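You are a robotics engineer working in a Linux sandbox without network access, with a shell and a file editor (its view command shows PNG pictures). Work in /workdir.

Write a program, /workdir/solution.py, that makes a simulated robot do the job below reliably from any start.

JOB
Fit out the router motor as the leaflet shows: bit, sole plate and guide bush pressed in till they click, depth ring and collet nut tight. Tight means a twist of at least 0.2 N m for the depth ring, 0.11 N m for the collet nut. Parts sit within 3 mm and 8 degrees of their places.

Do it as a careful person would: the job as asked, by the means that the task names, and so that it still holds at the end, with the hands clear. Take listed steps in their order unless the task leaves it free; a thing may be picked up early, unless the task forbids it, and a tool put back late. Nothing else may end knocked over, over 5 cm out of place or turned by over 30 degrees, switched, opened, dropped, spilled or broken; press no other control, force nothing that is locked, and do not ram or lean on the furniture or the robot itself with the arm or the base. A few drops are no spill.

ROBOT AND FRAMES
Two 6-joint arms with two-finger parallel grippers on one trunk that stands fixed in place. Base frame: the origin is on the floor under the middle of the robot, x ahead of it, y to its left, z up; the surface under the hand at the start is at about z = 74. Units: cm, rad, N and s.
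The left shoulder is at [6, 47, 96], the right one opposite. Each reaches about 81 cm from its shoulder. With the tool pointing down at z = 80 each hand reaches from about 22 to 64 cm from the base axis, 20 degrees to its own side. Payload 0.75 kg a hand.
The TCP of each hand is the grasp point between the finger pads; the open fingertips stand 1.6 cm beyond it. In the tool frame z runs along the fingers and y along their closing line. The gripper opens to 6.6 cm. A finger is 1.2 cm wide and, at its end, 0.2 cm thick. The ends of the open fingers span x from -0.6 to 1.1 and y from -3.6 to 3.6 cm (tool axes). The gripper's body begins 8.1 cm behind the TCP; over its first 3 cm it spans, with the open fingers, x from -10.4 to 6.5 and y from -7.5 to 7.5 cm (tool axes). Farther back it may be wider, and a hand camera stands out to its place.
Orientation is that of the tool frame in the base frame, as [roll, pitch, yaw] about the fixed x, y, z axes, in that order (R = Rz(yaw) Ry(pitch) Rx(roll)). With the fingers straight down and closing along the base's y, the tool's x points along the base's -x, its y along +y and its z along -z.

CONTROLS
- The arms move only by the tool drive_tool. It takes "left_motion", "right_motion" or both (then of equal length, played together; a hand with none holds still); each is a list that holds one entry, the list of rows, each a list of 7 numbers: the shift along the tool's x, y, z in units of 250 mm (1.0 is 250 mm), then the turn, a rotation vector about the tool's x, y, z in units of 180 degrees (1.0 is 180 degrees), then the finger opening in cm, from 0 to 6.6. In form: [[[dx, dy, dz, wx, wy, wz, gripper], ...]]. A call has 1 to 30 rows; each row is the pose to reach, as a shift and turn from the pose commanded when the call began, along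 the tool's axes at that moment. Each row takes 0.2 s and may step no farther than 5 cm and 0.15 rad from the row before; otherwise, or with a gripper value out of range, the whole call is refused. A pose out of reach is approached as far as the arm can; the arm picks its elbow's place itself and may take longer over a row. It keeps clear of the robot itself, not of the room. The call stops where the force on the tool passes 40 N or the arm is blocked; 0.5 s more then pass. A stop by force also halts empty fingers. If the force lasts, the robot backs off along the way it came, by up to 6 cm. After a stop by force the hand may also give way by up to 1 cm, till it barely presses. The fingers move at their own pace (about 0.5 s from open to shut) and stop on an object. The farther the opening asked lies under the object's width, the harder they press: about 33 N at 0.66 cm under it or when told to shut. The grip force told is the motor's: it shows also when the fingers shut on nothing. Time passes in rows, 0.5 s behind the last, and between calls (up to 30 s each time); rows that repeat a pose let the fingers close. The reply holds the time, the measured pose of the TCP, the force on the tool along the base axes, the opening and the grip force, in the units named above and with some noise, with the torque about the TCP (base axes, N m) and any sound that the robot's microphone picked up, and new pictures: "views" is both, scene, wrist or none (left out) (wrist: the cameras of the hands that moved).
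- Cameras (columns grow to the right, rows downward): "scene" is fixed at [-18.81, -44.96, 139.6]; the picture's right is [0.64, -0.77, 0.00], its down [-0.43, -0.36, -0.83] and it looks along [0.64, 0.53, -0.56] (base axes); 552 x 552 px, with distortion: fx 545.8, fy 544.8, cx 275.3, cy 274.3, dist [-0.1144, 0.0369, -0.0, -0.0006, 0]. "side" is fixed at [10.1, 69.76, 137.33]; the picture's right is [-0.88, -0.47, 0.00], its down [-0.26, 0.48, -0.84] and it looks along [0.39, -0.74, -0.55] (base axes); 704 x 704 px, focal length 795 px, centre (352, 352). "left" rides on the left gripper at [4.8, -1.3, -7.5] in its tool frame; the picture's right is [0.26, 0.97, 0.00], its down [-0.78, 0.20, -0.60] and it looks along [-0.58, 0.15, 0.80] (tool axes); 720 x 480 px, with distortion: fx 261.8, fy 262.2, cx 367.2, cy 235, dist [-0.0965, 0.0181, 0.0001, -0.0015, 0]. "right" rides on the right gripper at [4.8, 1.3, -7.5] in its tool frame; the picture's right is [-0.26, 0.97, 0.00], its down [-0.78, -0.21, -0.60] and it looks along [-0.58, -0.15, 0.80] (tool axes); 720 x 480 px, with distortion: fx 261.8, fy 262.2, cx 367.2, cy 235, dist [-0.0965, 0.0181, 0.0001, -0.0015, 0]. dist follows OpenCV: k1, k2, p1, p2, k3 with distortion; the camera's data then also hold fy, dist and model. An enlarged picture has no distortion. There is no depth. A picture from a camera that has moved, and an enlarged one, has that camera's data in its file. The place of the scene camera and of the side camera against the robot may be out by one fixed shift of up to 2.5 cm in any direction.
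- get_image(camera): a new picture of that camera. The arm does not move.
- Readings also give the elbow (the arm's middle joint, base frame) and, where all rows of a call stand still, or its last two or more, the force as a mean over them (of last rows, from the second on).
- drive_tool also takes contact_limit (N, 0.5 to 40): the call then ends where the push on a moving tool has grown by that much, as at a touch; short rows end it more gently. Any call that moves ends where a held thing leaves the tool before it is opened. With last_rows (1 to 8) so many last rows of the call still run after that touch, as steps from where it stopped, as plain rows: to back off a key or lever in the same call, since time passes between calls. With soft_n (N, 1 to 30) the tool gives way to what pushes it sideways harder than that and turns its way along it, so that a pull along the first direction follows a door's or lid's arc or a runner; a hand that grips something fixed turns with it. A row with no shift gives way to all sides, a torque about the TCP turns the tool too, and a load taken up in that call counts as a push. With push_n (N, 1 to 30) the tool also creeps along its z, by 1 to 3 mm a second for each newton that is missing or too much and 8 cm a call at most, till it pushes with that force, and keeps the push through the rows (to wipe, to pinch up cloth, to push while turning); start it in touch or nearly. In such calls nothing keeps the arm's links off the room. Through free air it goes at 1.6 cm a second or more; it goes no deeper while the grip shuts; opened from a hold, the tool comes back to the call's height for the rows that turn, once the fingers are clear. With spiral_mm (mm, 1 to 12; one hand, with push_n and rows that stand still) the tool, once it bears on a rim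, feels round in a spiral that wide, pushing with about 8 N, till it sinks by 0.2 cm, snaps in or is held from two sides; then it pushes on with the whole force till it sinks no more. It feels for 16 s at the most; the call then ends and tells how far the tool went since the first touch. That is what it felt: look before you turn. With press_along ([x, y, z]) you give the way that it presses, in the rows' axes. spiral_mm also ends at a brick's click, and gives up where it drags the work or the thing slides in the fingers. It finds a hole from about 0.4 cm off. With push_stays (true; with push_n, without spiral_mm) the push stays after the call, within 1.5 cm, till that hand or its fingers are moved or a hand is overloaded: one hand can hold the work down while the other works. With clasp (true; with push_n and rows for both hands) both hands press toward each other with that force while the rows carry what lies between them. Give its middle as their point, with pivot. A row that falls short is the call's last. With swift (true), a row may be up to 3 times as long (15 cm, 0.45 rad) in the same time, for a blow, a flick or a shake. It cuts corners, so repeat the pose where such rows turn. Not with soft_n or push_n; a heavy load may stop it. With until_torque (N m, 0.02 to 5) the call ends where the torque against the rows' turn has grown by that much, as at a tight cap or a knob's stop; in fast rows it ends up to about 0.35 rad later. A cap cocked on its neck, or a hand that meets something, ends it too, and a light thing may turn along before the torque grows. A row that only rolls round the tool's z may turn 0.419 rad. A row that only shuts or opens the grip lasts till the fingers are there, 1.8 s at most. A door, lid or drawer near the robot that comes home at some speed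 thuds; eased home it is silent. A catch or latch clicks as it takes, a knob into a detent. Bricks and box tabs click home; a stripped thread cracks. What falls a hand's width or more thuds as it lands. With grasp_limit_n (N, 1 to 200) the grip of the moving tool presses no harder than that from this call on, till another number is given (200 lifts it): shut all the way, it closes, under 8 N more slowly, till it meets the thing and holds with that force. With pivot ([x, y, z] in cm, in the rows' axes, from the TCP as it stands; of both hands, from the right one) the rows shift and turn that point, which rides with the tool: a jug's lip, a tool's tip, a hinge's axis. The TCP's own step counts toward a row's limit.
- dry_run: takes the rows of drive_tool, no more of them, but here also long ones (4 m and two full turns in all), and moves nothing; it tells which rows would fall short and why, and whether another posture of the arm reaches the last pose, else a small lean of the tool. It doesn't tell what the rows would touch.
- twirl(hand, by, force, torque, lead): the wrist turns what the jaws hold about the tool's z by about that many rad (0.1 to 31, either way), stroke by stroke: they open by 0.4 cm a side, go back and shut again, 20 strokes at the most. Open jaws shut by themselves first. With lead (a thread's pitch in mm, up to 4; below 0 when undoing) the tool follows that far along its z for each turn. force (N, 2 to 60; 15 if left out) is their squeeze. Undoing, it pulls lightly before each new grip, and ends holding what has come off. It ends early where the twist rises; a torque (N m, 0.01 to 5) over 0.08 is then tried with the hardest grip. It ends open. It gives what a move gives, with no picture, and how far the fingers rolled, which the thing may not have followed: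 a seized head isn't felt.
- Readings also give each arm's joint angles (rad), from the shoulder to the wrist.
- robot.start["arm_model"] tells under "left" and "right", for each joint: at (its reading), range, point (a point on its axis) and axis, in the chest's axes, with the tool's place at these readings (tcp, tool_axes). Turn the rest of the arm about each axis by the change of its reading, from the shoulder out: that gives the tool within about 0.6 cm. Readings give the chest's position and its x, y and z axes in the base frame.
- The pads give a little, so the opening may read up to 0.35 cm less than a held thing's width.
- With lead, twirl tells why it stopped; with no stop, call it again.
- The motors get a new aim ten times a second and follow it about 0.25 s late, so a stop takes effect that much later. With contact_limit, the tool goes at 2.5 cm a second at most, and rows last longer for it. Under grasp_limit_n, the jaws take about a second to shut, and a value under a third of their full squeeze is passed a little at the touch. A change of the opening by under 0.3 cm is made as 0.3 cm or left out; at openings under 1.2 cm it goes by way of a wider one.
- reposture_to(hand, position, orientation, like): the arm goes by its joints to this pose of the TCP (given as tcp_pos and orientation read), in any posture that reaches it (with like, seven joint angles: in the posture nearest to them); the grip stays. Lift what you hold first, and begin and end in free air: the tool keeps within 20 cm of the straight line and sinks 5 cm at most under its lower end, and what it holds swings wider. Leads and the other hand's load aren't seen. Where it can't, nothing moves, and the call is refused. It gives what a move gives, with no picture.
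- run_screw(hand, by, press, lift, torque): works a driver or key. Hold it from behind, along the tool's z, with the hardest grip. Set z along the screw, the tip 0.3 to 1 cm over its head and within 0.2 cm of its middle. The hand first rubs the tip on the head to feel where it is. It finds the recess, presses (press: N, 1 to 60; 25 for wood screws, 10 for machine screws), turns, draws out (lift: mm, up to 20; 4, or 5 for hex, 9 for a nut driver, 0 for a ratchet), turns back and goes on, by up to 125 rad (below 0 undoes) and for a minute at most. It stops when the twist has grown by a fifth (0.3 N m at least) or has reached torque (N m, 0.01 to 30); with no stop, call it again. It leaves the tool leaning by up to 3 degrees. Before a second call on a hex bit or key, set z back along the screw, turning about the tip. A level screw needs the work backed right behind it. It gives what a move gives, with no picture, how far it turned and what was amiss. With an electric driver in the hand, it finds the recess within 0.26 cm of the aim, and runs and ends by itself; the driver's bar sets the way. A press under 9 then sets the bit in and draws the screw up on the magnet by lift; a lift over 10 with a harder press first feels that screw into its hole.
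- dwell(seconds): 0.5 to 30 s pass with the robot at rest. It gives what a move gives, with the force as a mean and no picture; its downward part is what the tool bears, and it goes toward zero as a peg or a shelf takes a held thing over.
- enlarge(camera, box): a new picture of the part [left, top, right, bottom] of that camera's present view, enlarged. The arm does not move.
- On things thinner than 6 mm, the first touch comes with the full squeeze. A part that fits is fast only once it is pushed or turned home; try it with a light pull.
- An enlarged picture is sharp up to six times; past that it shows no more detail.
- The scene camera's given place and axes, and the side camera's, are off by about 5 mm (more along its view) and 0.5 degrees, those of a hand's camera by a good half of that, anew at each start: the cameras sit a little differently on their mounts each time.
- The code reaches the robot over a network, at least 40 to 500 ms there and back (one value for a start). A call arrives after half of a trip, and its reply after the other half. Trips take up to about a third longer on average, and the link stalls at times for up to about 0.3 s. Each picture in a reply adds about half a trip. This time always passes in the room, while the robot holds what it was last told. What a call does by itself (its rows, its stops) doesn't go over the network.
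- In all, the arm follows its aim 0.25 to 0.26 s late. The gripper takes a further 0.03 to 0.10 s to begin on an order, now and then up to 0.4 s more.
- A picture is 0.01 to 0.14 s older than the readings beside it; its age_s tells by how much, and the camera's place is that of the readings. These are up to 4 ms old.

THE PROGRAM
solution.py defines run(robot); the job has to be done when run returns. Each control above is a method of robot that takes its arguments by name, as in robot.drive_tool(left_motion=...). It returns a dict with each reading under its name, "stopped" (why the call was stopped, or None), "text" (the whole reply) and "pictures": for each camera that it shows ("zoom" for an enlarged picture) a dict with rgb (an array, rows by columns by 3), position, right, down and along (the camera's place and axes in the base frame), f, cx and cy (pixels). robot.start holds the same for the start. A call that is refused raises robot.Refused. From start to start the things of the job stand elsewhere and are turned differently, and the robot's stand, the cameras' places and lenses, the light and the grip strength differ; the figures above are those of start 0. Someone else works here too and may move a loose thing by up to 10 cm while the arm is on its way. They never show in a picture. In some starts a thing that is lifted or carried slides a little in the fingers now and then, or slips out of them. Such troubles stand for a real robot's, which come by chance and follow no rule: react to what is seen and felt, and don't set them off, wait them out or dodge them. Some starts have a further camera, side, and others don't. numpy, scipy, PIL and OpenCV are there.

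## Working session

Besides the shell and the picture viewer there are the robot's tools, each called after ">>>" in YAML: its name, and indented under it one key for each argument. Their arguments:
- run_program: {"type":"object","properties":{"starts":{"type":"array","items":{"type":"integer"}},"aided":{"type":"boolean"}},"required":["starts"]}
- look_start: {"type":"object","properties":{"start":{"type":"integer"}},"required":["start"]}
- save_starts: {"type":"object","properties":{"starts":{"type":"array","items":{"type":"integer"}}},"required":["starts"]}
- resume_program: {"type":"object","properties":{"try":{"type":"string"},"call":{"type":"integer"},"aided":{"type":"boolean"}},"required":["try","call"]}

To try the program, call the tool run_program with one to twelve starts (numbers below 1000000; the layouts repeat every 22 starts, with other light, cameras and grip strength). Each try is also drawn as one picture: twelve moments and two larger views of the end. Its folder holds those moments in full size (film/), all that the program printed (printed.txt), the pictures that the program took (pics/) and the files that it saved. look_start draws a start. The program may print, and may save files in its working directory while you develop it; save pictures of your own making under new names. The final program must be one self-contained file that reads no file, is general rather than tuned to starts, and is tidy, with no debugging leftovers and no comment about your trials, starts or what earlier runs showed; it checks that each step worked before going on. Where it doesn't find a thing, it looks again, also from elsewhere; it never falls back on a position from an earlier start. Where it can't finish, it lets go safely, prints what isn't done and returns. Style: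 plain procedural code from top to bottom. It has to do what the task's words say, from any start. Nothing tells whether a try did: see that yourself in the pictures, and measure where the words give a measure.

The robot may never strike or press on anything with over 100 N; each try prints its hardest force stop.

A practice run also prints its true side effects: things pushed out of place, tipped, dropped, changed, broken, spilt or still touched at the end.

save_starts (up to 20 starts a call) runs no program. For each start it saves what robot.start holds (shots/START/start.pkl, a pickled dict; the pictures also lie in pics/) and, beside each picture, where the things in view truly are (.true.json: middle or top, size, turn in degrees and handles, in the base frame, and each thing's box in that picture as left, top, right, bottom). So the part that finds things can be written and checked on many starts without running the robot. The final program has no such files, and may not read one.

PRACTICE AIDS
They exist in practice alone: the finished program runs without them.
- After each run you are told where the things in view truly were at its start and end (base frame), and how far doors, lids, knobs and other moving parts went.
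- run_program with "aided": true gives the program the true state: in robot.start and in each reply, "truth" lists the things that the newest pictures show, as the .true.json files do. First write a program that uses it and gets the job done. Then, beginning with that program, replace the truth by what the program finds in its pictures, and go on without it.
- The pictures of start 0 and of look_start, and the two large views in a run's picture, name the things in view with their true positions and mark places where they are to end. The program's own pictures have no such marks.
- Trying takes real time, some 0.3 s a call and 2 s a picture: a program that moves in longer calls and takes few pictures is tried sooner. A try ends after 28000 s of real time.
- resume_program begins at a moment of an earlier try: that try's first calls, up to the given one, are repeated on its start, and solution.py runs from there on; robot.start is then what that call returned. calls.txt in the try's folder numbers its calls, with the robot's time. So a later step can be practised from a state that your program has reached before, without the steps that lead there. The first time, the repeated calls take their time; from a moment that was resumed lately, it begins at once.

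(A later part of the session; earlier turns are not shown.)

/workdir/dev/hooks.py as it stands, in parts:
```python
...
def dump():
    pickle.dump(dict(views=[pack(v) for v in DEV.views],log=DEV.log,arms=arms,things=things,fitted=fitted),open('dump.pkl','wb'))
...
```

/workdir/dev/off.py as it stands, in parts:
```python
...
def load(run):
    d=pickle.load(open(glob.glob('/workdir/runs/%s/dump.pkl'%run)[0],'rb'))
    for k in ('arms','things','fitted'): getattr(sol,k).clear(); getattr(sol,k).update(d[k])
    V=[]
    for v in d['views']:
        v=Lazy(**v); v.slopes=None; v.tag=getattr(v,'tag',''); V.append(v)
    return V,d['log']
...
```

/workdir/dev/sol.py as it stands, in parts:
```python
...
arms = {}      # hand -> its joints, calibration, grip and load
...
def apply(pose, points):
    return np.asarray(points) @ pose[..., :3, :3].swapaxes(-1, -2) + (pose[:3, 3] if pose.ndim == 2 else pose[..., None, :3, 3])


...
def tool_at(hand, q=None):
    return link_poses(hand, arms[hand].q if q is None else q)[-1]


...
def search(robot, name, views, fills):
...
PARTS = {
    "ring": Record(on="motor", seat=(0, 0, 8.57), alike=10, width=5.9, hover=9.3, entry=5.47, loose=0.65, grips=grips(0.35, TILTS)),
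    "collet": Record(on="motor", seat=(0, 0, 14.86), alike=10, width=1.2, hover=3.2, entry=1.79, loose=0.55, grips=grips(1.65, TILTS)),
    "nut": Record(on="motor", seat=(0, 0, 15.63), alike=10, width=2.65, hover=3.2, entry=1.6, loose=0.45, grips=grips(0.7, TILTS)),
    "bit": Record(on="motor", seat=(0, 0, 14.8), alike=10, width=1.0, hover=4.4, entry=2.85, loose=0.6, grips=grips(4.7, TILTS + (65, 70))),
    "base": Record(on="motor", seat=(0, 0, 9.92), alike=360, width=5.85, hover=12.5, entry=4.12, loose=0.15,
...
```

>>> run_program:
  starts: [141,144,145,146,147,148,149,150,151,152,153,163]

```text
start 141: the program ran to its end; ended at 1412 s after 1031 calls; force stops 0; side effects: none; picture: runs/046_start141/film.png
truly, at the start (base frame, cm): collet middle [30.7, -27.5, 75.3], turned -98.0 degrees; router base middle [45.0, 14.9, 78.8], turned -98.0 degrees; chip shield middle [45.0, -26.9, 76.9], turned 13.0 degrees; depth ring middle [35.5, 13.7, 74.7], turned -8.0 degrees; collet nut middle [31.6, 2.4, 75.1], turned 39.0 degrees; template bit middle [43.9, -22.0, 77.6], turned -77.0 degrees; sole plate middle [31.0, 26.8, 75.8], turned -53.0 degrees; guide bush middle [35.1, -20.3, 74.7], turned 105.0 degrees; collet block middle [43.9, -22.0, 74.9], turned -77.0 degrees; leaflet middle [61.1, -7.8, 87.3], turned -90.0 degrees; sole rest middle [31.0, 26.8, 74.7], turned -53.0 degrees
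truly, at the end (base frame, cm): collet middle [42.5, -1.0, 90.1], turned 159.0 degrees; router base middle [42.5, -1.0, 88.7], turned -89.0 degrees; chip shield middle [40.0, -1.0, 90.5], turned 91.0 degrees; depth ring middle [42.5, -1.0, 83.2], turned -42.0 degrees; collet nut middle [42.5, -1.0, 90.7], turned -20.0 degrees; template bit middle [42.5, -1.0, 92.0], turned -128.0 degrees; sole plate middle [42.5, -1.0, 93.4], turned -89.0 degrees; guide bush middle [42.5, -1.0, 94.0], turned 172.0 degrees; sole rest middle [31.0, 26.8, 74.7], turned -53.0 degrees; collet block middle [43.8, -22.2, 74.9], turned -78.0 degrees
The router is fitted out.

start 144: the program ran to its end; ended at 1520 s after 1202 calls; force stops 0; side effects: none; picture: runs/046_start144/film.png
truly, at the start (base frame, cm): collet middle [48.7, -15.0, 75.3], turned -153.0 degrees; router base middle [42.8, 24.6, 78.8], turned 24.0 degrees; chip shield middle [55.8, -22.2, 76.9], turned 5.0 degrees; depth ring middle [46.2, 13.0, 74.7], turned 113.0 degrees; collet nut middle [46.7, 5.2, 75.1], turned 171.0 degrees; template bit middle [55.4, -17.2, 77.6], turned -85.0 degrees; sole plate middle [59.6, 27.2, 75.8], turned -109.0 degrees; guide bush middle [56.7, -33.5, 74.7], turned -82.0 degrees; collet block middle [55.4, -17.2, 74.9], turned -85.0 degrees; sole rest middle [59.6, 27.2, 74.7], turned -109.0 degrees
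truly, at the end (base frame, cm): collet middle [57.4, 4.0, 90.1], turned -92.0 degrees; router base middle [57.5, 4.0, 88.7], turned -89.0 degrees; chip shield middle [55.0, 3.9, 90.5], turned 91.0 degrees; depth ring middle [57.5, 4.0, 83.2], turned 58.0 degrees; collet nut middle [57.5, 4.0, 90.7], turned 107.0 degrees; template bit middle [57.5, 4.0, 92.0], turned -10.0 degrees; sole plate middle [57.5, 4.0, 93.4], turned -89.0 degrees; guide bush middle [57.5, 4.0, 94.0], turned -120.0 degrees; sole rest middle [59.6, 27.2, 74.7], turned -109.0 degrees; collet block middle [55.3, -17.2, 74.9], turned -85.0 degrees
The router is fitted out.

start 145: the program ran to its end; ended at 1991 s after 1103 calls; force stops 0; side effects: none; picture: runs/046_start145/film.png
truly, at the start (base frame, cm): collet middle [52.3, 12.9, 75.3], turned -55.0 degrees; router base middle [43.4, 20.1, 78.8], turned -21.0 degrees; chip shield middle [52.7, -24.6, 76.9], turned 4.0 degrees; depth ring middle [55.2, 36.1, 74.7], turned 11.0 degrees; collet nut middle [36.8, 5.0, 75.1], turned 156.0 degrees; template bit middle [52.3, -19.6, 77.6], turned -86.0 degrees; sole plate middle [58.8, 22.4, 75.8], turned -60.0 degrees; guide bush middle [37.9, -21.0, 74.7], turned -3.0 degrees; collet block middle [52.3, -19.6, 74.9], turned -86.0 degrees
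truly, at the end (base frame, cm): collet middle [52.5, 3.9, 90.1], turned 17.0 degrees; router base middle [52.5, 4.0, 88.7], turned -91.0 degrees; chip shield middle [50.0, 4.0, 90.5], turned 89.0 degrees; depth ring middle [52.5, 4.0, 83.2], turned 52.0 degrees; collet nut middle [52.5, 4.0, 90.7], turned 71.0 degrees; template bit middle [52.5, 4.0, 92.0], turned -131.0 degrees; sole plate middle [52.5, 4.0, 93.4], turned -91.0 degrees; guide bush middle [52.5, 4.0, 94.0], turned -61.0 degrees; collet block middle [52.3, -19.7, 74.9], turned -86.0 degrees; sole rest middle [58.8, 22.4, 74.7], turned -60.0 degrees
The router is fitted out.

start 146: the program ran to its end; ended at 1321 s after 944 calls; force stops 0; side effects: none; picture: runs/046_start146/film.png
truly, at the start (base frame, cm): collet middle [35.2, -6.8, 75.3], turned 59.0 degrees; router base middle [34.5, 17.6, 78.8], turned -104.0 degrees; chip shield middle [47.6, -22.7, 76.9], turned 26.0 degrees; depth ring middle [30.4, 28.8, 74.7], turned 107.0 degrees; collet nut middle [28.8, 3.0, 75.1], turned -142.0 degrees; template bit middle [45.4, -18.2, 77.6], turned -64.0 degrees; sole plate middle [43.9, 32.1, 75.8], turned -55.0 degrees; guide bush middle [32.7, -16.2, 74.7], turned -141.0 degrees; collet block middle [45.4, -18.2, 74.9], turned -64.0 degrees; sole rest middle [43.9, 32.1, 74.7], turned -55.0 degrees; leaflet middle [66.8, 8.9, 87.3], turned -95.0 degrees
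truly, at the end (base frame, cm): collet middle [47.5, 4.0, 90.1], turned 51.0 degrees; router base middle [47.6, 4.0, 88.7], turned -89.0 degrees; chip shield middle [45.1, 3.9, 90.5], turned 91.0 degrees; depth ring middle [47.5, 4.0, 83.2], turned 126.0 degrees; collet nut middle [47.5, 4.0, 90.7], turned 158.0 degrees; template bit middle [47.5, 4.0, 92.0], turned -91.0 degrees; sole plate middle [47.6, 4.0, 93.4], turned -89.0 degrees; guide bush middle [47.6, 4.0, 94.0], turned -62.0 degrees; sole rest middle [43.9, 32.1, 74.7], turned -55.0 degrees; collet block middle [45.5, -18.4, 74.9], turned -65.0 degrees
The router is fitted out.

start 147: the program ran to its end; ended at 1918 s after 1230 calls; force stops 0; side effects: none; picture: runs/046_start147/film.png
truly, at the start (base frame, cm): collet middle [47.6, 21.3, 75.3], turned -10.0 degrees; router base middle [33.5, 45.2, 78.8], turned -139.0 degrees; chip shield middle [43.2, -19.4, 76.9], turned 17.0 degrees; depth ring middle [37.4, 26.7, 74.7], turned -124.0 degrees; collet nut middle [49.5, 25.5, 75.1], turned -55.0 degrees; template bit middle [41.7, -14.6, 77.6], turned -73.0 degrees; sole plate middle [49.6, 38.5, 75.8], turned -123.0 degrees; guide bush middle [30.5, -8.0, 74.7], turned 112.0 degrees; collet block middle [41.7, -14.6, 74.9], turned -73.0 degrees; leaflet middle [63.5, 8.5, 87.3], turned -92.0 degrees
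truly, at the end (base frame, cm): collet middle [42.6, 9.0, 90.1], turned 89.0 degrees; router base middle [42.6, 9.0, 88.7], turned -90.0 degrees; chip shield middle [40.1, 9.0, 90.5], turned 91.0 degrees; depth ring middle [42.5, 9.0, 83.2], turned -103.0 degrees; collet nut middle [42.5, 9.0, 90.7], turned -164.0 degrees; template bit middle [42.6, 9.0, 92.0], turned 1.0 degrees; sole plate middle [42.6, 9.0, 93.4], turned 91.0 degrees; guide bush middle [42.6, 9.0, 94.0], turned 66.0 degrees; sole rest middle [49.6, 38.5, 74.7], turned -123.0 degrees; collet block middle [41.6, -14.6, 74.9], turned -73.0 degrees; scrap tray middle [44.0, -59.5, 75.2], turned -90.0 degrees
truly, parts that move: door lever turns from 0 (shut) to 40 (open) degrees: -0 at the start, -0 to -0 on the way, -0 at the end
The router is fitted out.

start 148: the program ran to its end; ended at 1729 s after 1100 calls; force stops 0; side effects: none; picture: runs/046_start148/film.png
truly, at the start (base frame, cm): collet middle [33.6, -17.7, 75.3], turned -76.0 degrees; router base middle [32.4, 0.4, 78.8], turned 20.0 degrees; chip shield middle [50.5, -24.4, 76.9], turned -1.0 degrees; depth ring middle [39.7, 17.4, 74.7], turned 118.0 degrees; collet nut middle [29.5, -11.9, 75.1], turned -9.0 degrees; template bit middle [50.6, -19.3, 77.6], turned -91.0 degrees; sole plate middle [49.5, 19.2, 75.8], turned -100.0 degrees; guide bush middle [41.0, -17.3, 74.7], turned -146.0 degrees; sole rest middle [49.5, 19.2, 74.7], turned -100.0 degrees; collet block middle [50.6, -19.3, 74.9], turned -91.0 degrees; leaflet middle [67.1, 0.8, 87.3], turned -95.0 degrees
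truly, at the end (base frame, cm): collet middle [47.5, -1.0, 90.1], turned -160.0 degrees; router base middle [47.6, -1.0, 88.7], turned -91.0 degrees; chip shield middle [45.1, -1.0, 90.5], turned 89.0 degrees; depth ring middle [47.5, -1.0, 83.2], turned 37.0 degrees; collet nut middle [47.5, -1.0, 90.7], turned -98.0 degrees; template bit middle [47.5, -1.0, 92.0], turned -60.0 degrees; sole plate middle [47.6, -1.0, 93.4], turned -91.0 degrees; guide bush middle [47.6, -1.0, 94.0], turned -126.0 degrees; sole rest middle [49.5, 19.2, 74.7], turned -100.0 degrees; collet block middle [50.5, -19.6, 74.9], turned -91.0 degrees
truly, parts that move: door lever turns from 0 (shut) to 40 (open) degrees: -0 at the start, -0 to -0 on the way, -0 at the end
The router is fitted out.

start 149: the program ran to its end; ended at 2145 s after 1271 calls; force stops 0; side effects: none; picture: runs/046_start149/film.png
truly, at the start (base frame, cm): collet middle [46.3, 15.8, 75.3], turned 8.0 degrees; router base middle [33.4, -0.4, 78.8], turned 46.0 degrees; chip shield middle [49.1, -25.2, 76.9], turned 20.0 degrees; depth ring middle [41.6, 22.1, 74.7], turned -90.0 degrees; collet nut middle [40.7, -36.4, 75.1], turned -33.0 degrees; template bit middle [47.4, -20.5, 77.6], turned -70.0 degrees; sole plate middle [54.1, 25.1, 75.8], turned -89.0 degrees; guide bush middle [33.7, -30.1, 74.7], turned 70.0 degrees; sole rest middle [54.1, 25.1, 74.7], turned -89.0 degrees; leaflet middle [65.9, -2.9, 87.3], turned -89.0 degrees; collet block middle [47.4, -20.5, 74.9], turned -70.0 degrees
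truly, at the end (base frame, cm): collet middle [47.5, -1.0, 90.1], turned -97.0 degrees; router base middle [47.5, -1.1, 88.7], turned -89.0 degrees; chip shield middle [45.0, -1.1, 90.5], turned 90.0 degrees; depth ring middle [47.5, -1.0, 83.2], turned 165.0 degrees; collet nut middle [47.5, -1.0, 90.7], turned 13.0 degrees; template bit middle [47.5, -1.0, 92.0], turned -116.0 degrees; sole plate middle [47.5, -1.1, 93.4], turned -89.0 degrees; guide bush middle [47.5, -1.1, 94.0], turned -20.0 degrees; collet block middle [47.2, -20.6, 74.9], turned -69.0 degrees; sole rest middle [54.0, 25.2, 74.7], turned -90.0 degrees
truly, parts that move: door lever turns from 0 (shut) to 40 (open) degrees: -0 at the start, -0 to -0 on the way, -0 at the end
The router is fitted out.

start 150: the program ran to its end; ended at 1543 s after 1096 calls; force stops 0; side effects: none; picture: runs/046_start150/film.png
truly, at the start (base frame, cm): collet middle [29.3, -4.2, 75.3], turned -59.0 degrees; router base middle [52.2, 21.1, 78.8], turned 98.0 degrees; chip shield middle [51.5, -18.5, 76.9], turned -2.0 degrees; depth ring middle [35.2, 19.0, 74.7], turned -69.0 degrees; collet nut middle [37.4, -5.2, 75.1], turned -131.0 degrees; template bit middle [51.7, -13.5, 77.6], turned -92.0 degrees; sole plate middle [36.7, 29.8, 75.8], turned -71.0 degrees; guide bush middle [32.3, 3.9, 74.7], turned 145.0 degrees; sole rest middle [36.7, 29.8, 74.7], turned -71.0 degrees; collet block middle [51.7, -13.5, 74.9], turned -92.0 degrees; leaflet middle [68.0, 1.4, 87.3], turned -89.0 degrees
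truly, at the end (base frame, cm): collet middle [47.5, 4.0, 90.1], turned -38.0 degrees; router base middle [47.5, 4.0, 88.7], turned -90.0 degrees; chip shield middle [44.9, 4.0, 90.5], turned 90.0 degrees; depth ring middle [47.5, 4.0, 83.2], turned -98.0 degrees; collet nut middle [47.5, 4.0, 90.7], turned 160.0 degrees; template bit middle [47.5, 4.0, 92.0], turned -39.0 degrees; sole plate middle [47.5, 4.0, 93.4], turned -89.0 degrees; guide bush middle [47.5, 4.0, 94.0], turned 53.0 degrees; sole rest middle [36.7, 29.8, 74.7], turned -71.0 degrees; collet block middle [51.6, -13.6, 74.9], turned -92.0 degrees
The router is fitted out.

start 151: the program ran to its end; ended at 1562 s after 1015 calls; force stops 0; side effects: none; picture: runs/046_start151/film.png
truly, at the start (base frame, cm): collet middle [32.1, -22.9, 75.3], turned 15.0 degrees; router base middle [38.3, 20.6, 78.8], turned -102.0 degrees; chip shield middle [51.7, -32.4, 76.9], turned 8.0 degrees; depth ring middle [32.3, -11.1, 74.7], turned -160.0 degrees; collet nut middle [36.7, 8.6, 75.1], turned 33.0 degrees; template bit middle [51.0, -27.5, 77.6], turned -82.0 degrees; sole plate middle [58.6, 25.4, 75.8], turned -89.0 degrees; guide bush middle [35.5, 3.0, 74.7], turned 74.0 degrees; collet block middle [51.0, -27.5, 74.9], turned -82.0 degrees; leaflet middle [69.1, -11.0, 87.3], turned -89.0 degrees
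truly, at the end (base frame, cm): collet middle [47.5, -6.0, 90.1], turned -76.0 degrees; router base middle [47.5, -6.0, 88.7], turned -90.0 degrees; chip shield middle [45.0, -6.0, 90.5], turned 90.0 degrees; depth ring middle [47.5, -6.0, 83.2], turned -170.0 degrees; collet nut middle [47.5, -6.0, 90.7], turned -4.0 degrees; template bit middle [47.5, -6.0, 92.0], turned -142.0 degrees; sole plate middle [47.5, -6.0, 93.4], turned -90.0 degrees; guide bush middle [47.5, -6.0, 94.0], turned 131.0 degrees; collet block middle [50.8, -27.5, 74.9], turned -82.0 degrees; sole rest middle [58.6, 25.4, 74.7], turned -89.0 degrees
The router is fitted out.

start 152: the program ran to its end; ended at 1329 s after 1054 calls; force stops 0; side effects: none; picture: runs/046_start152/film.png
truly, at the start (base frame, cm): collet middle [74.2, -30.8, 75.3], turned 79.0 degrees; router base middle [47.0, 14.9, 78.8], turned -57.0 degrees; chip shield middle [53.3, -24.5, 76.9], turned -4.0 degrees; depth ring middle [41.4, -6.7, 74.7], turned -17.0 degrees; collet nut middle [34.9, -6.4, 75.1], turned -93.0 degrees; template bit middle [53.7, -19.5, 77.6], turned -94.0 degrees; sole plate middle [54.9, 27.2, 75.8], turned -115.0 degrees; guide bush middle [48.4, -32.1, 74.7], turned -168.0 degrees; collet block middle [53.7, -19.5, 74.9], turned -94.0 degrees; sole rest middle [54.9, 27.2, 74.7], turned -115.0 degrees; leaflet middle [71.6, 6.1, 87.3], turned -88.0 degrees
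truly, at the end (base frame, cm): collet middle [52.5, -1.0, 90.1], turned 87.0 degrees; router base middle [52.5, -1.0, 88.7], turned -89.0 degrees; chip shield middle [50.0, -1.0, 90.5], turned 91.0 degrees; depth ring middle [52.5, -1.0, 83.2], turned 63.0 degrees; collet nut middle [52.5, -1.0, 90.7], turned -124.0 degrees; template bit middle [52.5, -1.0, 92.1], turned -61.0 degrees; sole plate middle [52.5, -1.0, 93.4], turned -90.0 degrees; guide bush middle [52.5, -1.0, 94.0], turned -76.0 degrees; sole rest middle [54.9, 27.2, 74.7], turned -115.0 degrees; collet block middle [53.5, -19.4, 74.9], turned -94.0 degrees
The router is fitted out.

start 153: the program ran to its end; ended at 1410 s after 1035 calls; force stops 0; side effects: none; picture: runs/046_start153/film.png
truly, at the start (base frame, cm): collet middle [34.7, -32.1, 75.3], turned -49.0 degrees; router base middle [41.9, 16.4, 78.8], turned 114.0 degrees; chip shield middle [53.6, -34.0, 76.9], turned 1.0 degrees; depth ring middle [39.5, 5.0, 74.7], turned -65.0 degrees; collet nut middle [36.6, -27.8, 75.1], turned 54.0 degrees; template bit middle [53.5, -29.0, 77.6], turned -89.0 degrees; sole plate middle [52.6, 15.6, 75.8], turned -98.0 degrees; guide bush middle [42.3, -8.1, 74.7], turned 25.0 degrees; collet block middle [53.5, -29.0, 74.9], turned -89.0 degrees; sole rest middle [52.6, 15.6, 74.7], turned -98.0 degrees
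truly, at the end (base frame, cm): collet middle [52.5, -5.9, 90.1], turned -132.0 degrees; router base middle [52.5, -6.0, 88.7], turned -90.0 degrees; chip shield middle [50.1, -6.0, 90.5], turned 90.0 degrees; depth ring middle [52.5, -6.0, 83.2], turned -65.0 degrees; collet nut middle [52.5, -6.0, 90.7], turned 23.0 degrees; template bit middle [52.5, -6.0, 92.0], turned -112.0 degrees; sole plate middle [52.5, -6.0, 93.4], turned -90.0 degrees; guide bush middle [52.5, -6.0, 94.0], turned 63.0 degrees; collet block middle [53.1, -29.1, 74.9], turned -88.0 degrees; sole rest middle [52.6, 15.6, 74.7], turned -98.0 degrees
The router is fitted out.

start 163: the program ran to its end; ended at 1472 s after 1064 calls; force stops 0; side effects: none; picture: runs/046_start163/film.png
truly, at the start (base frame, cm): collet middle [30.7, -27.5, 75.3], turned -98.0 degrees; router base middle [45.0, 14.9, 78.8], turned -98.0 degrees; chip shield middle [45.0, -26.9, 76.9], turned 13.0 degrees; depth ring middle [35.5, 13.7, 74.7], turned -8.0 degrees; collet nut middle [31.6, 2.4, 75.1], turned 39.0 degrees; template bit middle [43.9, -22.0, 77.6], turned -77.0 degrees; sole plate middle [31.0, 26.8, 75.8], turned -53.0 degrees; guide bush middle [35.1, -20.3, 74.7], turned 105.0 degrees; collet block middle [43.9, -22.0, 74.9], turned -77.0 degrees; sole rest middle [31.0, 26.8, 74.7], turned -53.0 degrees; leaflet middle [61.1, -7.8, 87.3], turned -90.0 degrees
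truly, at the end (base frame, cm): collet middle [42.5, -1.0, 90.1], turned -162.0 degrees; router base middle [42.5, -1.0, 88.7], turned -90.0 degrees; chip shield middle [40.0, -1.0, 90.5], turned 90.0 degrees; depth ring middle [42.5, -1.0, 83.2], turned -108.0 degrees; collet nut middle [42.5, -1.0, 90.7], turned 6.0 degrees; template bit middle [42.5, -1.0, 92.1], turned -139.0 degrees; sole plate middle [42.5, -1.0, 93.4], turned -90.0 degrees; guide bush middle [42.5, -1.0, 94.0], turned 136.0 degrees; sole rest middle [31.0, 26.8, 74.7], turned -53.0 degrees; collet block middle [43.7, -22.0, 74.9], turned -77.0 degrees
truly, parts that move: door lever turns from 0 (shut) to 40 (open) degrees: -0 at the start, -0 to -0 on the way, -0 at the end
The router is fitted out.
```

```bash
cd /workdir/dev && cp -r parts parts_046 && python brief.py 046 | cut -c1-420
```

```text
== 141 9 The router is fitted out. [1031 t=1412] end, real 1579 s

  @74 SURVEY 
  @74 ring 0.6 left 35 ~ 0.2 0.9 0.8  collet:r35 
  @342 nut 0.7 left 40 ~ 0.2 0.3 0.2 0.3 
  @646 bit 0.0 right 35 {@665 load 0.78 slip [0.38, -0.11, -0.1, -1.0, -4.2, 0.0]} p14  base:l45  shield:r20 
  @863 sole 3.5 left 30 {@865 ADRIFT left [-0.002 -0.008 0.001 0.044 -0.} p26 
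  @936 bush 1.0 right 35 p22
== 144 12 The router is fitted out. [1202 t=1520] end, real 1697 s

  @73 SURVEY 
  @73 ring 0.6 left 45 ~ 0.3 0.6 0.8 
  @322 collet 1.3 right 60 {@367 short 0.92} 
  @388 nut 0.6 left 50 ~ 0.4 0.4 
  @696 bit 0.1 right 60 {@714 load 0.77 slip [0.4, -0.08, 0.07, 0.3, -5.7, 0.0]} {@719 load 0.69 slip [-0.21, -0.0, 0.01, -0.1, 3.1, 0.0]} p12  base:l55 
  @850 shield 2.1 right 65 {@872 load 0.84 slip [-0.08, -0.39, -0.03, -0.2, -0.2, 0.3]} {@891 short 0.93} {@911 short 1.56} {@935 short 0.81} 
  @990 sole 5.0 left 30 via bench {@1005 put down at [ 42. -10. 73.87 -0. -0. -170.}  sole:l55 p25 
  @1092 bush 1.1 right 55 {@1134 short 0.71} p24
== 145 13 The router is fitted out. [1103 t=1991] end, real 2057 s

  @73 SURVEY 
  @73 ring 0.6 left 40 0.1 0.1 0.2 ~ 0.8 0.7 
  @283 collet 3.5 left 30 {@318 short 0.50} {@338 load 0.79 slip [-0.14, -0.0, -0.1, -0.6, 5.1, -0.0]} 
  @341 nut 0.6 right 50 ~ 0.4 0.5 
  @627 bit 0.0 right 50 {@644 load 0.82 slip [0.51, -0.08, -0.04, -0.0, -4.8, 0.0]} {@650 load 0.66 slip [-0.17, -0.03, -0.12, 0.3, 3.2, 0.0]} p11  base:l50 
  @803 shield 0.7 right 50 {@821 drive_tool ['stopped in row 3 (right hand): the held thing left the tool; the commanded pose is now the measured one']} {i 0.77 56,-24,76} 
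  @864 SURVEY 
  @864 shield 2.2 right 75 {@881 load 0.78 slip [-0.72, -0.17, -0.13, 0.7, 9.1, -0.9]} 
  @931 sole 1.6 left 50 {@952 load 0.79 slip [-0.04, -0.0, -0.54, -0.3, 0.4, -0.1]} p23 
  @999 bush 1.2 right 45 {@1033 short 0.57} p19
== 146 14 The router is fitted out. [944 t=1321] end, real 1380 s

  @74 SURVEY 
  @74 ring 0.9 left 30 ~ 0.6 0.7 
  @284 collet 1.1 left 50 {@327 load 0.71 slip [-0.04, -0.08, 0.0, 2.7, 2.0, 0.0]} 
  @330 nut 0.6 right 45 ~ 0.2 ~ 0.3 0.6 0.5 
  @586 bit 0.0 right 40 {@602 load 0.76 slip [0.38, -0.17, 0.04, -1.0, -2.3, 0.0]} p10  base:l40  shield:r30  sole:l35 p16 
  @854 bush 1.0 left 55 p24
== 147 15 The router is fitted out. [1230 t=1918] end, real 2137 s

  @74 SURVEY 
  @74 ring 0.7 left 35 ~ 0.5 1.1  collet:l40 
  @341 nut 0.7 left 40 {@359 drive_tool ['stopped in row 7 (left hand): the held thing left the tool; the commanded pose is now the measured one']} {i 0.77 51,26,75} 
  @404 SURVEY 
  @404 nut 0.6 left 75 ~ 0.3 0.3 
  @679 bit 0.0 right 45 {@699 load 0.76 slip [0.41, -0.07, -0.05, 0.8, -1.7, 0.0]} p16 
  @796 base 1.7 left 35 {@819 load 0.62 slip [0.1, 0.12, -0.45, 0.3, -0.4, 0.1]} 
  @856 shield 0.6 right 40 {@878 load 0.78 slip [-0.18, -0.63, -0.07, -4.3, -0.0, -0.6]}  sole:l35 p28 
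  @1005 bush 0.9 left 50 {@1021 drive_tool ['stopped in row 5 (left hand): the held thing left the tool; the commanded pose is now the measured one']} {i 0.74 31,-8,74} 
  @1066 SURVEY 
  @1066 bush 1.0 right 40 {@1085 drive_tool ['heard: thud', 'stopped in row 7 (right hand): the held thing left the tool; the commanded pose is now the measured} {i 0.74 32,-8,74} 
  @1129 SURVEY 
  @1129 bush 1.0 right 40 {@1152 load 0.76 slip [-0.06, 0.01, -0.35, 0.1, 0.6, 0.0]} p25
== 148 16 The router is fitted out. [1100 t=1728] end, real 1805 s

  @73 SURVEY 
  @73 ring 0.6 left 35 {@75 look 0.13} {i 0.78 33,24,74} 
  @118 SURVEY 
  @118 ring 0.8 left 35 0.1 0.1 0.2 0.1 0.1 0.4 0.7 1.1 
  @332 collet 1.2 right 35 {@376 short 0.48} {@402 load 0.76 slip [-0.1, -0.12, -0.07, -0.6, 4.9, 0.2]} 
  @405 nut 0.7 right 35 0.2 ~ 0.5 0.3 
  @682 bit 0.0 right 35 {@700 load 0.72 slip [0.37, -0.07, -0.08, -0.0, -2.1, 0.0]} p12  base:r50 
  @844 shield 0.1 right 35 {@893 short 0.67}  sole:l45 p21 
  @1000 bush 1.0 right 35 p20
== 149 17 The router is fitted out. [1271 t=2144] end, real 2312 s

  @73 SURVEY 
  @73 ring 0.6 left 35 ~ 0.4 0.7 1.0  collet:l45 
  @369 nut 0.8 right 35 ~ 0.2 0.5 0.4 
  @662 bit 0.0 right 35 {@679 load 0.76 slip [0.35, -0.09, 0.01, -0.2, -2.2, 0.0]} p13 
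  @770 base 3.4 right 35 via bench {@787 put down at [ 34. -20. 73.97 -0. -0. -140.} 
  @806 base 0.9 right 40 {@823 drive_tool ['stopped in row 6 (right hand): the held thing left the tool; the commanded pose is now the measured one']} {i 0.82 34,-20,74} 
  @867 SURVEY 
  @867 base 3.2 right 55 {@888 load 0.69 slip [0.2, -0.04, -0.21, -3.5, -0.2, -0.9]} {@900 short 1.18}  shield:r30 
  @993 sole 1.6 left 45 {@1011 drive_tool ['stopped in row 6 (left hand): the held thing left the tool; the commanded pose is now the measured one']} {i 0.78 54,25,75} 
  @1057 SURVEY  sole:l60 p19 
  @1125 bush 1.2 right 35 {@1145 drive_tool ['stopped in row 5 (right hand): the held thing left the tool; the commanded pose is now the measured one']} {i 0.78 33,-30,74} 
  @1188 SURVEY 
  @1188 bush 1.3 right 35 p15
== 150 18 The router is fitted out. [1096 t=1543] end, real 1623 s

  @73 SURVEY 
  @73 ring 0.6 left 35 ~ 0.5 1.1  collet:l50 
  @326 nut 0.6 left 45 ~ 0.4 0.4 
  @587 bit 0.0 right 40 {@604 load 0.74 slip [0.35, -0.03, 0.01, 0.4, -2.3, 0.0]} p15 
  @687 base 3.1 left 45 via bench {@705 put down at [ 38. -18. 73.99 0. 0. 130. ]} 
  @726 base 1.0 right 65 {@751 load 0.67 slip [0.32, -0.33, -0.58, 0.3, 5.6, 0.8]}  shield:r45 
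  @856 sole 1.8 left 35 {@900 load 0.42 slip [-0.02, 0.08, -0.19, 2.3, 0.3, 1.0]} {@901 put down at [ 32. -14. 73.99 -0. -0. -160.}  sole:l35 p19 
  @1014 bush 0.9 right 50 {@1038 load 0.59 slip [0.13, -0.34, -0.15, -1.3, 0.1, -0.0]} p26
== 151 19 The router is fitted out. [1015 t=1561] end, real 1553 s

  @74 SURVEY 
  @74 ring 0.6 left 50 {@76 look 0.41} {i 0.77 31,-17,74} 
  @119 SURVEY 
  @119 ring 0.7 right 35 ~ 0.6 0.9 
  @311 collet 1.3 right 35 {@356 load 0.72 slip [-0.1, -0.02, -0.09, 0.0, 5.0, 0.0]} 
  @359 nut 0.6 right 45 ~ 0.2 0.5 0.4 
  @629 bit 0.0 right 35 {@646 load 0.79 slip [0.63, -0.02, -0.17, -0.4, -4.1, -0.0]} {@650 load 0.69 slip [-0.35, -0.0, 0.11, -0.3, 1.9, 0.0]} p18  base:l55  shield:r20  sole:l60 p23 
  @919 bush 0.9 right 45 p25
== 152 20 The router is fitted out. [1054 t=1329] end, real 1436 s

  @73 SURVEY 
  @73 ring 0.6 right 50 ~ 0.2 0.3 0.9 0.9  collet:r60 
  @350 nut 0.6 left 50 ~ 0.3 0.3 0.3 
  @647 bit 0.0 right 45 {@664 load 0.80 slip [0.52, -0.05, -0.24, 0.1, -3.0, -0.0]} p2 p2 p11  base:l65  shield:r50  sole:l50 p20 
  @966 bush 1.0 right 40 p18
== 153 21 The router is fitted out. [1035 t=1410] end, real 1576 s

  @73 SURVEY 
  @73 ring 0.5 right 50 0.1 0.1 0.2 0.1 0.1 0.3 0.7 0.5 
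  @294 collet 1.4 right 35 {@336 load 0.79 slip [-0.12, -0.03, -0.01, -0.5, 5.5, 0.0]} 
  @339 nut 0.8 right 35 ~ 0.4 0.3  bit:r35 p11 
  @702 base 3.1 left 45 via bench {@718 put down at [ 40. -18. 73.87 0. 0. 130. ]}  base:r50  shield:r30  sole:l60 p24 
  @951 bush 0.9 right 45 p19
== 163 9 The router is fitted out. [1064 t=1472] end, real 1585 s

  @74 SURVEY 
  @74 ring 0.6 left 35 ~ 0.8 1.0 
  @297 collet 1.4 right 35 {@335 load 0.78 slip [-0.16, -0.02, -0.1, 0.4, 4.9, -0.0]} 
  @338 nut 0.7 left 40 ~ 0.2 0.4 0.3 
  @611 bit 0.0 right 35 {@629 load 0.73 slip [0.35, -0.01, -0.01, -0.5, -2.4, 0.0]} p7 
  @708 base 0.6 left 45 {@710 look 0.26} {i 0.80 48,22,74} 
  @754 SURVEY  base:l45  shield:r20 
  @875 sole 3.5 left 30 {@877 ADRIFT left [ 0.005 -0.01 0.001 0.044 -0.0} p29 
  @964 bush 1.0 right 35 p20
```

```bash
cd /workdir/dev && grep -n "press\|locate bit" ../runs/046_start152/log.txt | head -12 | cut -c1-170; for s in 036_start12 036_start20 038_start42 043_start104; do echo $s; grep "press bit\|pressed\|locate bit" ../runs/$s/log.txt | head -7 | cut -c1-150; done
```

```text
107:[714 t=947] locate bit left 0.76 [0.01 0.02 0.72 0.3  0.1  0.  ] 0.75 [-0.01  0.09  0.01]
109:[714 t=947] press bit right -1.5301718260013737 40.00000000000001 clicks 0
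110:[718 t=955] locate bit right 0.83 [-0.04 -0.03  0.65 -0.6   0.4   0.  ] 0.65 [-0.19 -0.06  0.26]
111:[737 t=971] pressed 11.5 [-2.2 -2.6  2.2] sunk 1.28
112:[741 t=975] locate bit right 0.82 [-0.04 -0.03  0.61 -0.9   0.3  -0.  ] 0.65 [-0.14 -0.04  0.26]
113:[753 t=985] pressed 11.5 [-0.3  0.1  2.2] sunk 1.50
114:[757 t=988] locate bit right 0.81 [-0.04 -0.03  0.61 -0.9   0.4  -0.  ] 0.64 [-0.15 -0.03  0.22]
116:[786 t=1012] pressed 16.5 [ 1.9  2.1 10.7] sunk 0.76
117:[790 t=1015] locate bit right 0.82 [-0.02 -0.   -0.02  0.1   0.1  -0.  ] 0.64 [-0.16 -0.04  0.25]
159:[935 t=1196] press sole right -1.4405626801206965 40.00000000000001 clicks 0
162:[962 t=1227] pressed 26.5 [ 4.3  4.7 19.7] sunk 0.15
181:[1026 t=1296] press bush right 0.1469895521411928 35.000000000000014 clicks 0
036_start12
[646 t=922] locate bit left 0.72 [0.01 0.03 0.71 0.   1.4  0.  ] 0.77 [-0.05  0.19  0.06]
[646 t=922] press bit left -1.478439580828246 40.00000000000001 clicks 0
[650 t=931] locate bit left 0.81 [-0.08  0.06  0.73  0.5   2.   -0.  ] 0.74 [-0.05  0.14  0.15]
[661 t=942] pressed 11.5 [ 1.3 -1.   6.6] sunk 2.22
[664 t=944] locate bit left 0.80 [-0.07  0.07  0.65  1.1   1.6   0.  ] 0.74 [-0.06  0.12  0.17]
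[703 t=977] pressed 14.0 [ 1.9 -2.   8.3] sunk 0.51
[706 t=980] locate bit left 0.83 [-0.    0.04 -0.06  0.4   0.3   0.  ] 0.74 [-0.07  0.11  0.15]
036_start20
[1008 t=1510] locate bit left 0.73 [ 0.01 -0.    0.69  0.1  -0.4   0.  ] 0.76 [-0.01  0.04  0.11]
[1008 t=1510] press bit right -1.5256784414465026 40.00000000000001 clicks 0
[1012 t=1519] locate bit right 0.75 [-0.06  0.03  0.58  2.3   1.7  -0.  ] 0.64 [-0.07 -0.01  0.17]
[1028 t=1536] pressed 11.5 [0.6 0.6 6.5] sunk 1.03
[1031 t=1538] locate bit right 0.73 [-0.06  0.05  0.42  2.4   1.6  -0.  ] 0.66 [-0.03  0.    0.17]
[1056 t=1564] pressed 19.0 [ 2.2  3.  11.4] sunk 0.92
[1059 t=1567] locate bit right 0.73 [-0.05  0.04 -0.12  1.5   0.9  -0.  ] 0.65 [-0.06 -0.    0.16]
038_start42
[651 t=1151] locate bit left 0.74 [ 0.02  0.01  0.64  0.6  -1.    0.  ] 0.76 [-0.02  0.1   0.07]
[651 t=1151] press bit right -1.5292677743513656 40.00000000000001 clicks 0
[655 t=1160] locate bit right 0.80 [-0.04 -0.01  0.65 -0.1   0.3  -0.  ] 0.68 [-0.15 -0.02  0.15]
[674 t=1182] pressed 11.5 [ 2.2  2.9 11.7] sunk 1.17
[677 t=1185] locate bit right 0.79 [-0.06  0.02  0.46  0.5   0.7  -0.  ] 0.71 [-0.15 -0.03  0.14]
[702 t=1215] pressed 16.5 [ 2.2  2.4 10.4] sunk 0.39
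[705 t=1218] locate bit right 0.81 [-0.06  0.03  0.09  0.8   0.9  -0.  ] 0.7 [-0.15 -0.02  0.15]
043_start104
[720 t=990] locate bit left 0.74 [ 0.03 -0.    0.6  -0.   -0.1  -0.  ] 0.72 [0.05 0.07 0.12]
[720 t=990] press bit right -1.7286603619607819 29.999999999999993 clicks 0
[724 t=999] locate bit right 0.78 [-0.03 -0.04  0.6  -0.1   0.5  -0.  ] 0.75 [-0.03 -0.02  0.2 ]
[735 t=1009] pressed 11.5 [-0.5  0.1  0. ] sunk 1.64
[739 t=1013] locate bit right 0.79 [-0.03 -0.04  0.58 -0.2   0.6  -0.  ] 0.78 [-0.04 -0.03  0.19]
[768 t=1038] pressed 19.0 [ 1.5  1.5 16.1] sunk 0.63
[772 t=1041] locate bit right 0.80 [ 0.01 -0.04 -0.01 -0.1   0.   -0.  ] 0.78 [-0.03 -0.01  0.18]
```

```bash
cd /workdir/dev && cat > t25.py <<'E'
import pickle,sys,numpy as np
np.set_printoptions(suppress=True,precision=2,linewidth=220)
import sol
from sol import *
d=pickle.load(open('/workdir/runs/%s/dump.pkl'%sys.argv[1],'rb'))
sol.arms.update(d['arms'])
a,b=int(sys.argv[2]),int(sys.argv[3])
top=apply(d['fitted']['motor'],(0,0,float(sys.argv[4])))
for l in d['log']:
    if l['kind']=='send' and a<=l['call']<=b:
        off=d['arms'][l['hand']].offset
        print(l['call'],len(l['cmd']),'cmd',apply(tool_at(l['hand'],l['cmd'][-1]+off),(0.75,0,1.6))-top,'tip',apply(tool_at(l['hand'],l['q']+off),(0.75,0,1.6))-top,'F',l['force'],(100*(l['q']-l['cmd'][-1]))[:3])
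E
python t25.py 046_start152 718 757 21.85
```

```text
719 5 cmd [-0.31 -0.18  5.86] tip [-0.21 -0.07  2.44] F [4.3 5.  1.2] [0.03 5.04 0.3 ]
720 1 cmd [-0.29 -0.17  5.66] tip [-0.22 -0.05  2.4 ] F [3.9 4.4 0.3] [0.05 4.8  0.26]
721 1 cmd [-0.26 -0.18  5.46] tip [-0.23 -0.09  2.24] F [5.  4.8 1.1] [0.05 4.51 0.72]
722 1 cmd [-0.24 -0.14  5.26] tip [-0.23 -0.1   2.12] F [4. 5. 1.] [0.   4.29 0.83]
723 1 cmd [-0.22 -0.11  5.06] tip [-0.19 -0.07  2.11] F [4.2 4.6 0.4] [-0.01  4.13  0.59]
724 1 cmd [-0.24 -0.12  4.86] tip [-0.23 -0.1   1.74] F [3.4 3.4 0. ] [-0.    4.23  0.9 ]
725 1 cmd [-0.19 -0.08  4.66] tip [-0.21 -0.08  1.78] F [ 2.3  3.6 -1. ] [0.01 3.92 0.73]
726 1 cmd [-0.19 -0.09  4.46] tip [-0.22 -0.09  1.7 ] F [4.  4.2 1.1] [0.01 3.74 0.75]
727 1 cmd [-0.17 -0.06  4.26] tip [-0.21 -0.09  1.56] F [3.9 3.5 0.4] [0.   3.49 1.06]
728 1 cmd [-0.15 -0.05  4.06] tip [-0.14 -0.04  1.6 ] F [3.4 3.4 0.8] [-0.04  3.36  0.69]
729 1 cmd [-0.21 -0.07  3.86] tip [-0.2  -0.13  1.2 ] F [3.7 3.7 1.6] [-0.13  3.55  0.88]
730 1 cmd [-0.16  0.03  3.66] tip [-0.2  -0.13  1.2 ] F [2.2 1.5 1. ] [-0.2   3.04  1.08]
731 1 cmd [-0.15  0.06  3.46] tip [-0.13 -0.06  1.29] F [1.6 2.  0.4] [-0.22  2.77  0.87]
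732 1 cmd [-0.21  0.03  3.26] tip [-0.13 -0.06  1.2 ] F [2.4 1.2 0.2] [-0.25  2.91  0.35]
733 1 cmd [-0.22  0.04  3.06] tip [-0.15 -0.09  1.15] F [3.5 2.5 1.1] [-0.3   2.84 -0.12]
734 1 cmd [-0.07 -0.01  3.33] tip [-0.18 -0.1   1.11] F [-1.1  0.3 -0.9] [0.03 2.72 0.97]
735 2 cmd [-0.32  0.01  2.47] tip [-0.25 -0.14  0.88] F [2.6 2.5 1.2] [-0.21  2.14  0.48]
736 2 cmd [-0.37 -0.05  1.48] tip [-0.33 -0.2   0.61] F [0.5 0.  1.2] [-0.17  1.08  0.39]
737 2 cmd [-0.49 -0.27 -0.03] tip [-0.4  -0.34 -0.18] F [-2.2 -2.6  2.2] [-0.16  0.36 -0.29]
738 1 cmd [-0.29 -0.23  1.99] tip [-0.47 -0.35 -0.17] F [ 0.4 -0.1  0.3] [0.04 2.84 0.43]
739 6 cmd [0.04 0.04 4.69] tip [0.01 0.07 2.34] F [1.7 2.5 0.3] [0.05 3.16 0.65]
742 5 cmd [-0.25 -0.15  5.43] tip [-0.04 -0.07  2.07] F [4.2 4.8 1.6] [-0.08  5.04  0.24]
743 1 cmd [-0.35 -0.11  5.23] tip [-0.19 -0.2   1.72] F [4.7 4.1 0.8] [-0.23  5.09  0.25]
744 1 cmd [-0.23  0.03  5.13] tip [-0.2  -0.19  1.76] F [ 0.2 -0.9 -0.5] [-0.2   4.2   1.39]
745 1 cmd [-0.2   0.08  5.03] tip [-0.22 -0.17  1.83] F [-0.2 -0.7 -1.2] [-0.23  3.9   1.32]
746 1 cmd [-0.15  0.12  4.93] tip [-0.22 -0.16  1.87] F [ 0.1  0.2 -0.1] [-0.2   3.53  1.59]
747 1 cmd [-0.12  0.16  4.83] tip [-0.19 -0.11  1.93] F [-1.1 -0.9 -0.9] [-0.18  3.52  1.07]
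748 1 cmd [-0.12  0.15  4.63] tip [-0.13 -0.05  2.04] F [1.9 1.  0.6] [-0.21  3.34  0.63]
749 1 cmd [-0.15  0.12  4.43] tip [-0.07  0.03  2.12] F [2.8 4.  0.3] [-0.11  3.43 -0.13]
750 1 cmd [-0.02  0.09  4.3 ] tip [-0.05  0.06  2.14] F [3.  3.  0.9] [-0.01  2.79  0.79]
751 2 cmd [0.01 0.13 3.92] tip [-0.07  0.07  2.12] F [-2.  -1.6 -1.2] [-0.06  2.17  0.82]
752 2 cmd [-0.2  -0.01  2.59] tip [-0.06 -0.07  1.89] F [2.  0.4 0.4] [-0.11  0.96  0.31]
753 2 cmd [-0.21 -0.3   1.02] tip [-0.29 -0.34  0.62] F [-0.3  0.1  2.2] [0.08 0.4  0.25]
754 1 cmd [-0.2  -0.25  2.8 ] tip [-0.37 -0.33  0.68] F [-2.2 -1.6 -1.3] [0.03 2.82 0.37]
755 6 cmd [0.04 0.04 4.65] tip [ 0.09 -0.13  2.44] F [-0.8 -1.2 -1.3] [-0.23  2.72  0.95]
```

```bash
cd /workdir && python - <<'E'
import glob,re,numpy as np
np.set_printoptions(suppress=True,precision=2,linewidth=200)
G=[];S={}
for f in glob.glob('runs/04[36]_start*/log.txt'):
    cur=None;n=0
    for l in open(f):
        b=l.split('] ',1)[-1]
        if b.startswith('PLAN'): cur=b.split()[1]
        if b.startswith('gripped'):
            v=[float(x) for x in re.search(r'\[(.*?)\]',b).group(1).split()]; G.append(v[:3])
            if max(map(abs,v[:3]))>0.25: print(f,cur,b.strip())
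        if b.startswith('insert'): S.setdefault(cur,[]).append(0)
        if b.startswith('short'): S[cur][-1]+=1
G=np.array(G); print(len(G),G.mean(0),G.std(0))
for k,v in S.items(): print(k,np.bincount(v))
E
```

```text
runs/046_start141/log.txt bit gripped 0.85 32.1 [ 0.26  0.07 -0.07  0.    0.   -0.4 ]
runs/043_start106/log.txt sole gripped 5.68 33.2 [-0.36 -0.01 -0.11  0.1  -0.4  -0.3 ]
runs/046_start145/log.txt shield gripped 4.47 31.4 [-0.28 -0.05 -0.04  0.3  -0.3   0.  ]
222 [ 0.02  0.01 -0.01] [0.1  0.08 0.05]
ring [ 0 19  5]
collet [ 0 17  5  2]
nut [ 2 22  2]
bit [ 0 13 11]
base [ 2 21  3]
shield [ 1 19  3  0  2]
sole [ 3 26]
bush [ 2 15  8  0  1]
```

```bash
cd /workdir/dev && cat > t26.py <<'E'
import glob,re,pickle,numpy as np,sol
np.set_printoptions(suppress=True,precision=1,linewidth=200)
for f in sorted(glob.glob('/workdir/runs/04[36]_start*/log.txt')):
    cur=None; rows=[]; L=open(f).read().splitlines()
    for i,l in enumerate(L):
        b=l.split('] ',1)[-1]
        if b.startswith('PLAN'): cur=b.split()[1]
        if b.startswith('short') and float(b.split()[1])>0.2:
            nxt=re.search(r'at \[(.*?)\]',L[i+1]); rows.append((cur,int(l.split()[0][1:]),b.split()[1],nxt and [float(x) for x in nxt.group(1).split()[:3]]))
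    if rows:
        log=pickle.load(open(f.replace('log.txt','dump.pkl'),'rb'))['log']
        for cur,n,s,at in rows:
            print(f.split('/')[-2][9:],cur,s,at,'entry',sol.PARTS[cur].entry,np.array([l['force'][2] for l in log if l['kind']=='send' and n-6<=l['call']<n]))
E
timeout 500 python t26.py
```

```text
100 bit 1.09 [-0.03, 0.01, 2.96] entry 2.85 [-1.1 -1.  -1.7 -2.  -1.8 -0.5]
101 collet 0.47 [-0.05, 0.05, 1.71] entry 1.79 [ 1.   0.7 -0.7  0.4  1.4  9.3]
103 shield 0.89 [0.08, 0.09, 3.68] entry 4.94 [ 0.3 -0.4 -0.3 -0.8  0.4  0.7]
103 shield 0.99 [0.07, 0.07, 3.74] entry 4.94 [ 0.5 -0.5 -1.4  0.4  0.3  1.4]
105 collet 0.51 [0.08, -0.04, 1.68] entry 1.79 [ 0.   1.   1.6  0.   3.4 11.2]
105 collet 0.78 [0.06, -0.06, 1.68] entry 1.79 [ 0.6  4.7  7.4  8.1  8.9 11.1]
109 sole 0.29 [-0.03, -0.01, 0.28] entry 0.55 [-0.7 -0.4 -0.2 -0.2 -0.7 -0.3]
120 collet 0.50 [0.08, -0.1, 1.72] entry 1.79 [0.6 0.4 0.1 0.8 6.9 5.8]
120 bush 0.67 [0.03, -0.01, 1.91] entry 1.82 [2.9 4.4 3.2 3.2 0.7 1.1]
120 bush 0.73 [0.05, 0.11, 1.87] entry 1.82 [6.5 7.1 5.9 5.6 7.6 6.9]
120 bush 0.83 [-0.01, 0.1, 1.88] entry 1.82 [4.8 5.3 4.9 5.1 6.2 6.4]
121 ring 0.30 [0.05, -0.07, 5.2] entry 5.47 [-0.1 -0.7  0.9  0.3  1.5  1.8]
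144 collet 0.92 [-0.03, -0.02, 1.91] entry 1.79 [ 0.   0.2 -0.6  0.   0.3  0.2]
144 shield 0.93 [-0.0, 0.06, 5.39] entry 4.94 [-0.1 -0.6  0.7  0.   1.6 -0.7]
144 shield 1.56 [0.13, 0.04, 6.13] entry 4.94 [0.3 0.  0.6 0.2 1.4 0.1]
144 shield 0.81 [0.16, -0.03, 6.29] entry 4.94 [-0.4 -1.5 -1.8 -1.  -1.4  0.7]
144 bush 0.71 [0.03, -0.02, 1.87] entry 1.82 [ 0.5  0.1  0.1 -1.1  0.   0. ]
145 collet 0.50 [-0.04, 0.01, 1.43] entry 1.79 [-0.4 -0.4  0.3  0.6  2.8 10.1]
145 bush 0.57 [0.08, 0.02, 1.87] entry 1.82 [1.1 1.9 3.2 5.9 8.7 9.6]
148 collet 0.48 [0.05, 0.07, 1.65] entry 1.79 [0.5 3.8 5.3 6.4 6.9 7.4]
148 shield 0.67 [0.16, 0.12, 5.05] entry 4.94 [6.3 5.4 7.4 5.4 8.1 7.2]
149 base 1.18 [0.09, -0.02, 4.59] entry 4.12 [-2.3 -1.3 -1.  -1.7 -0.9 -0.5]
```

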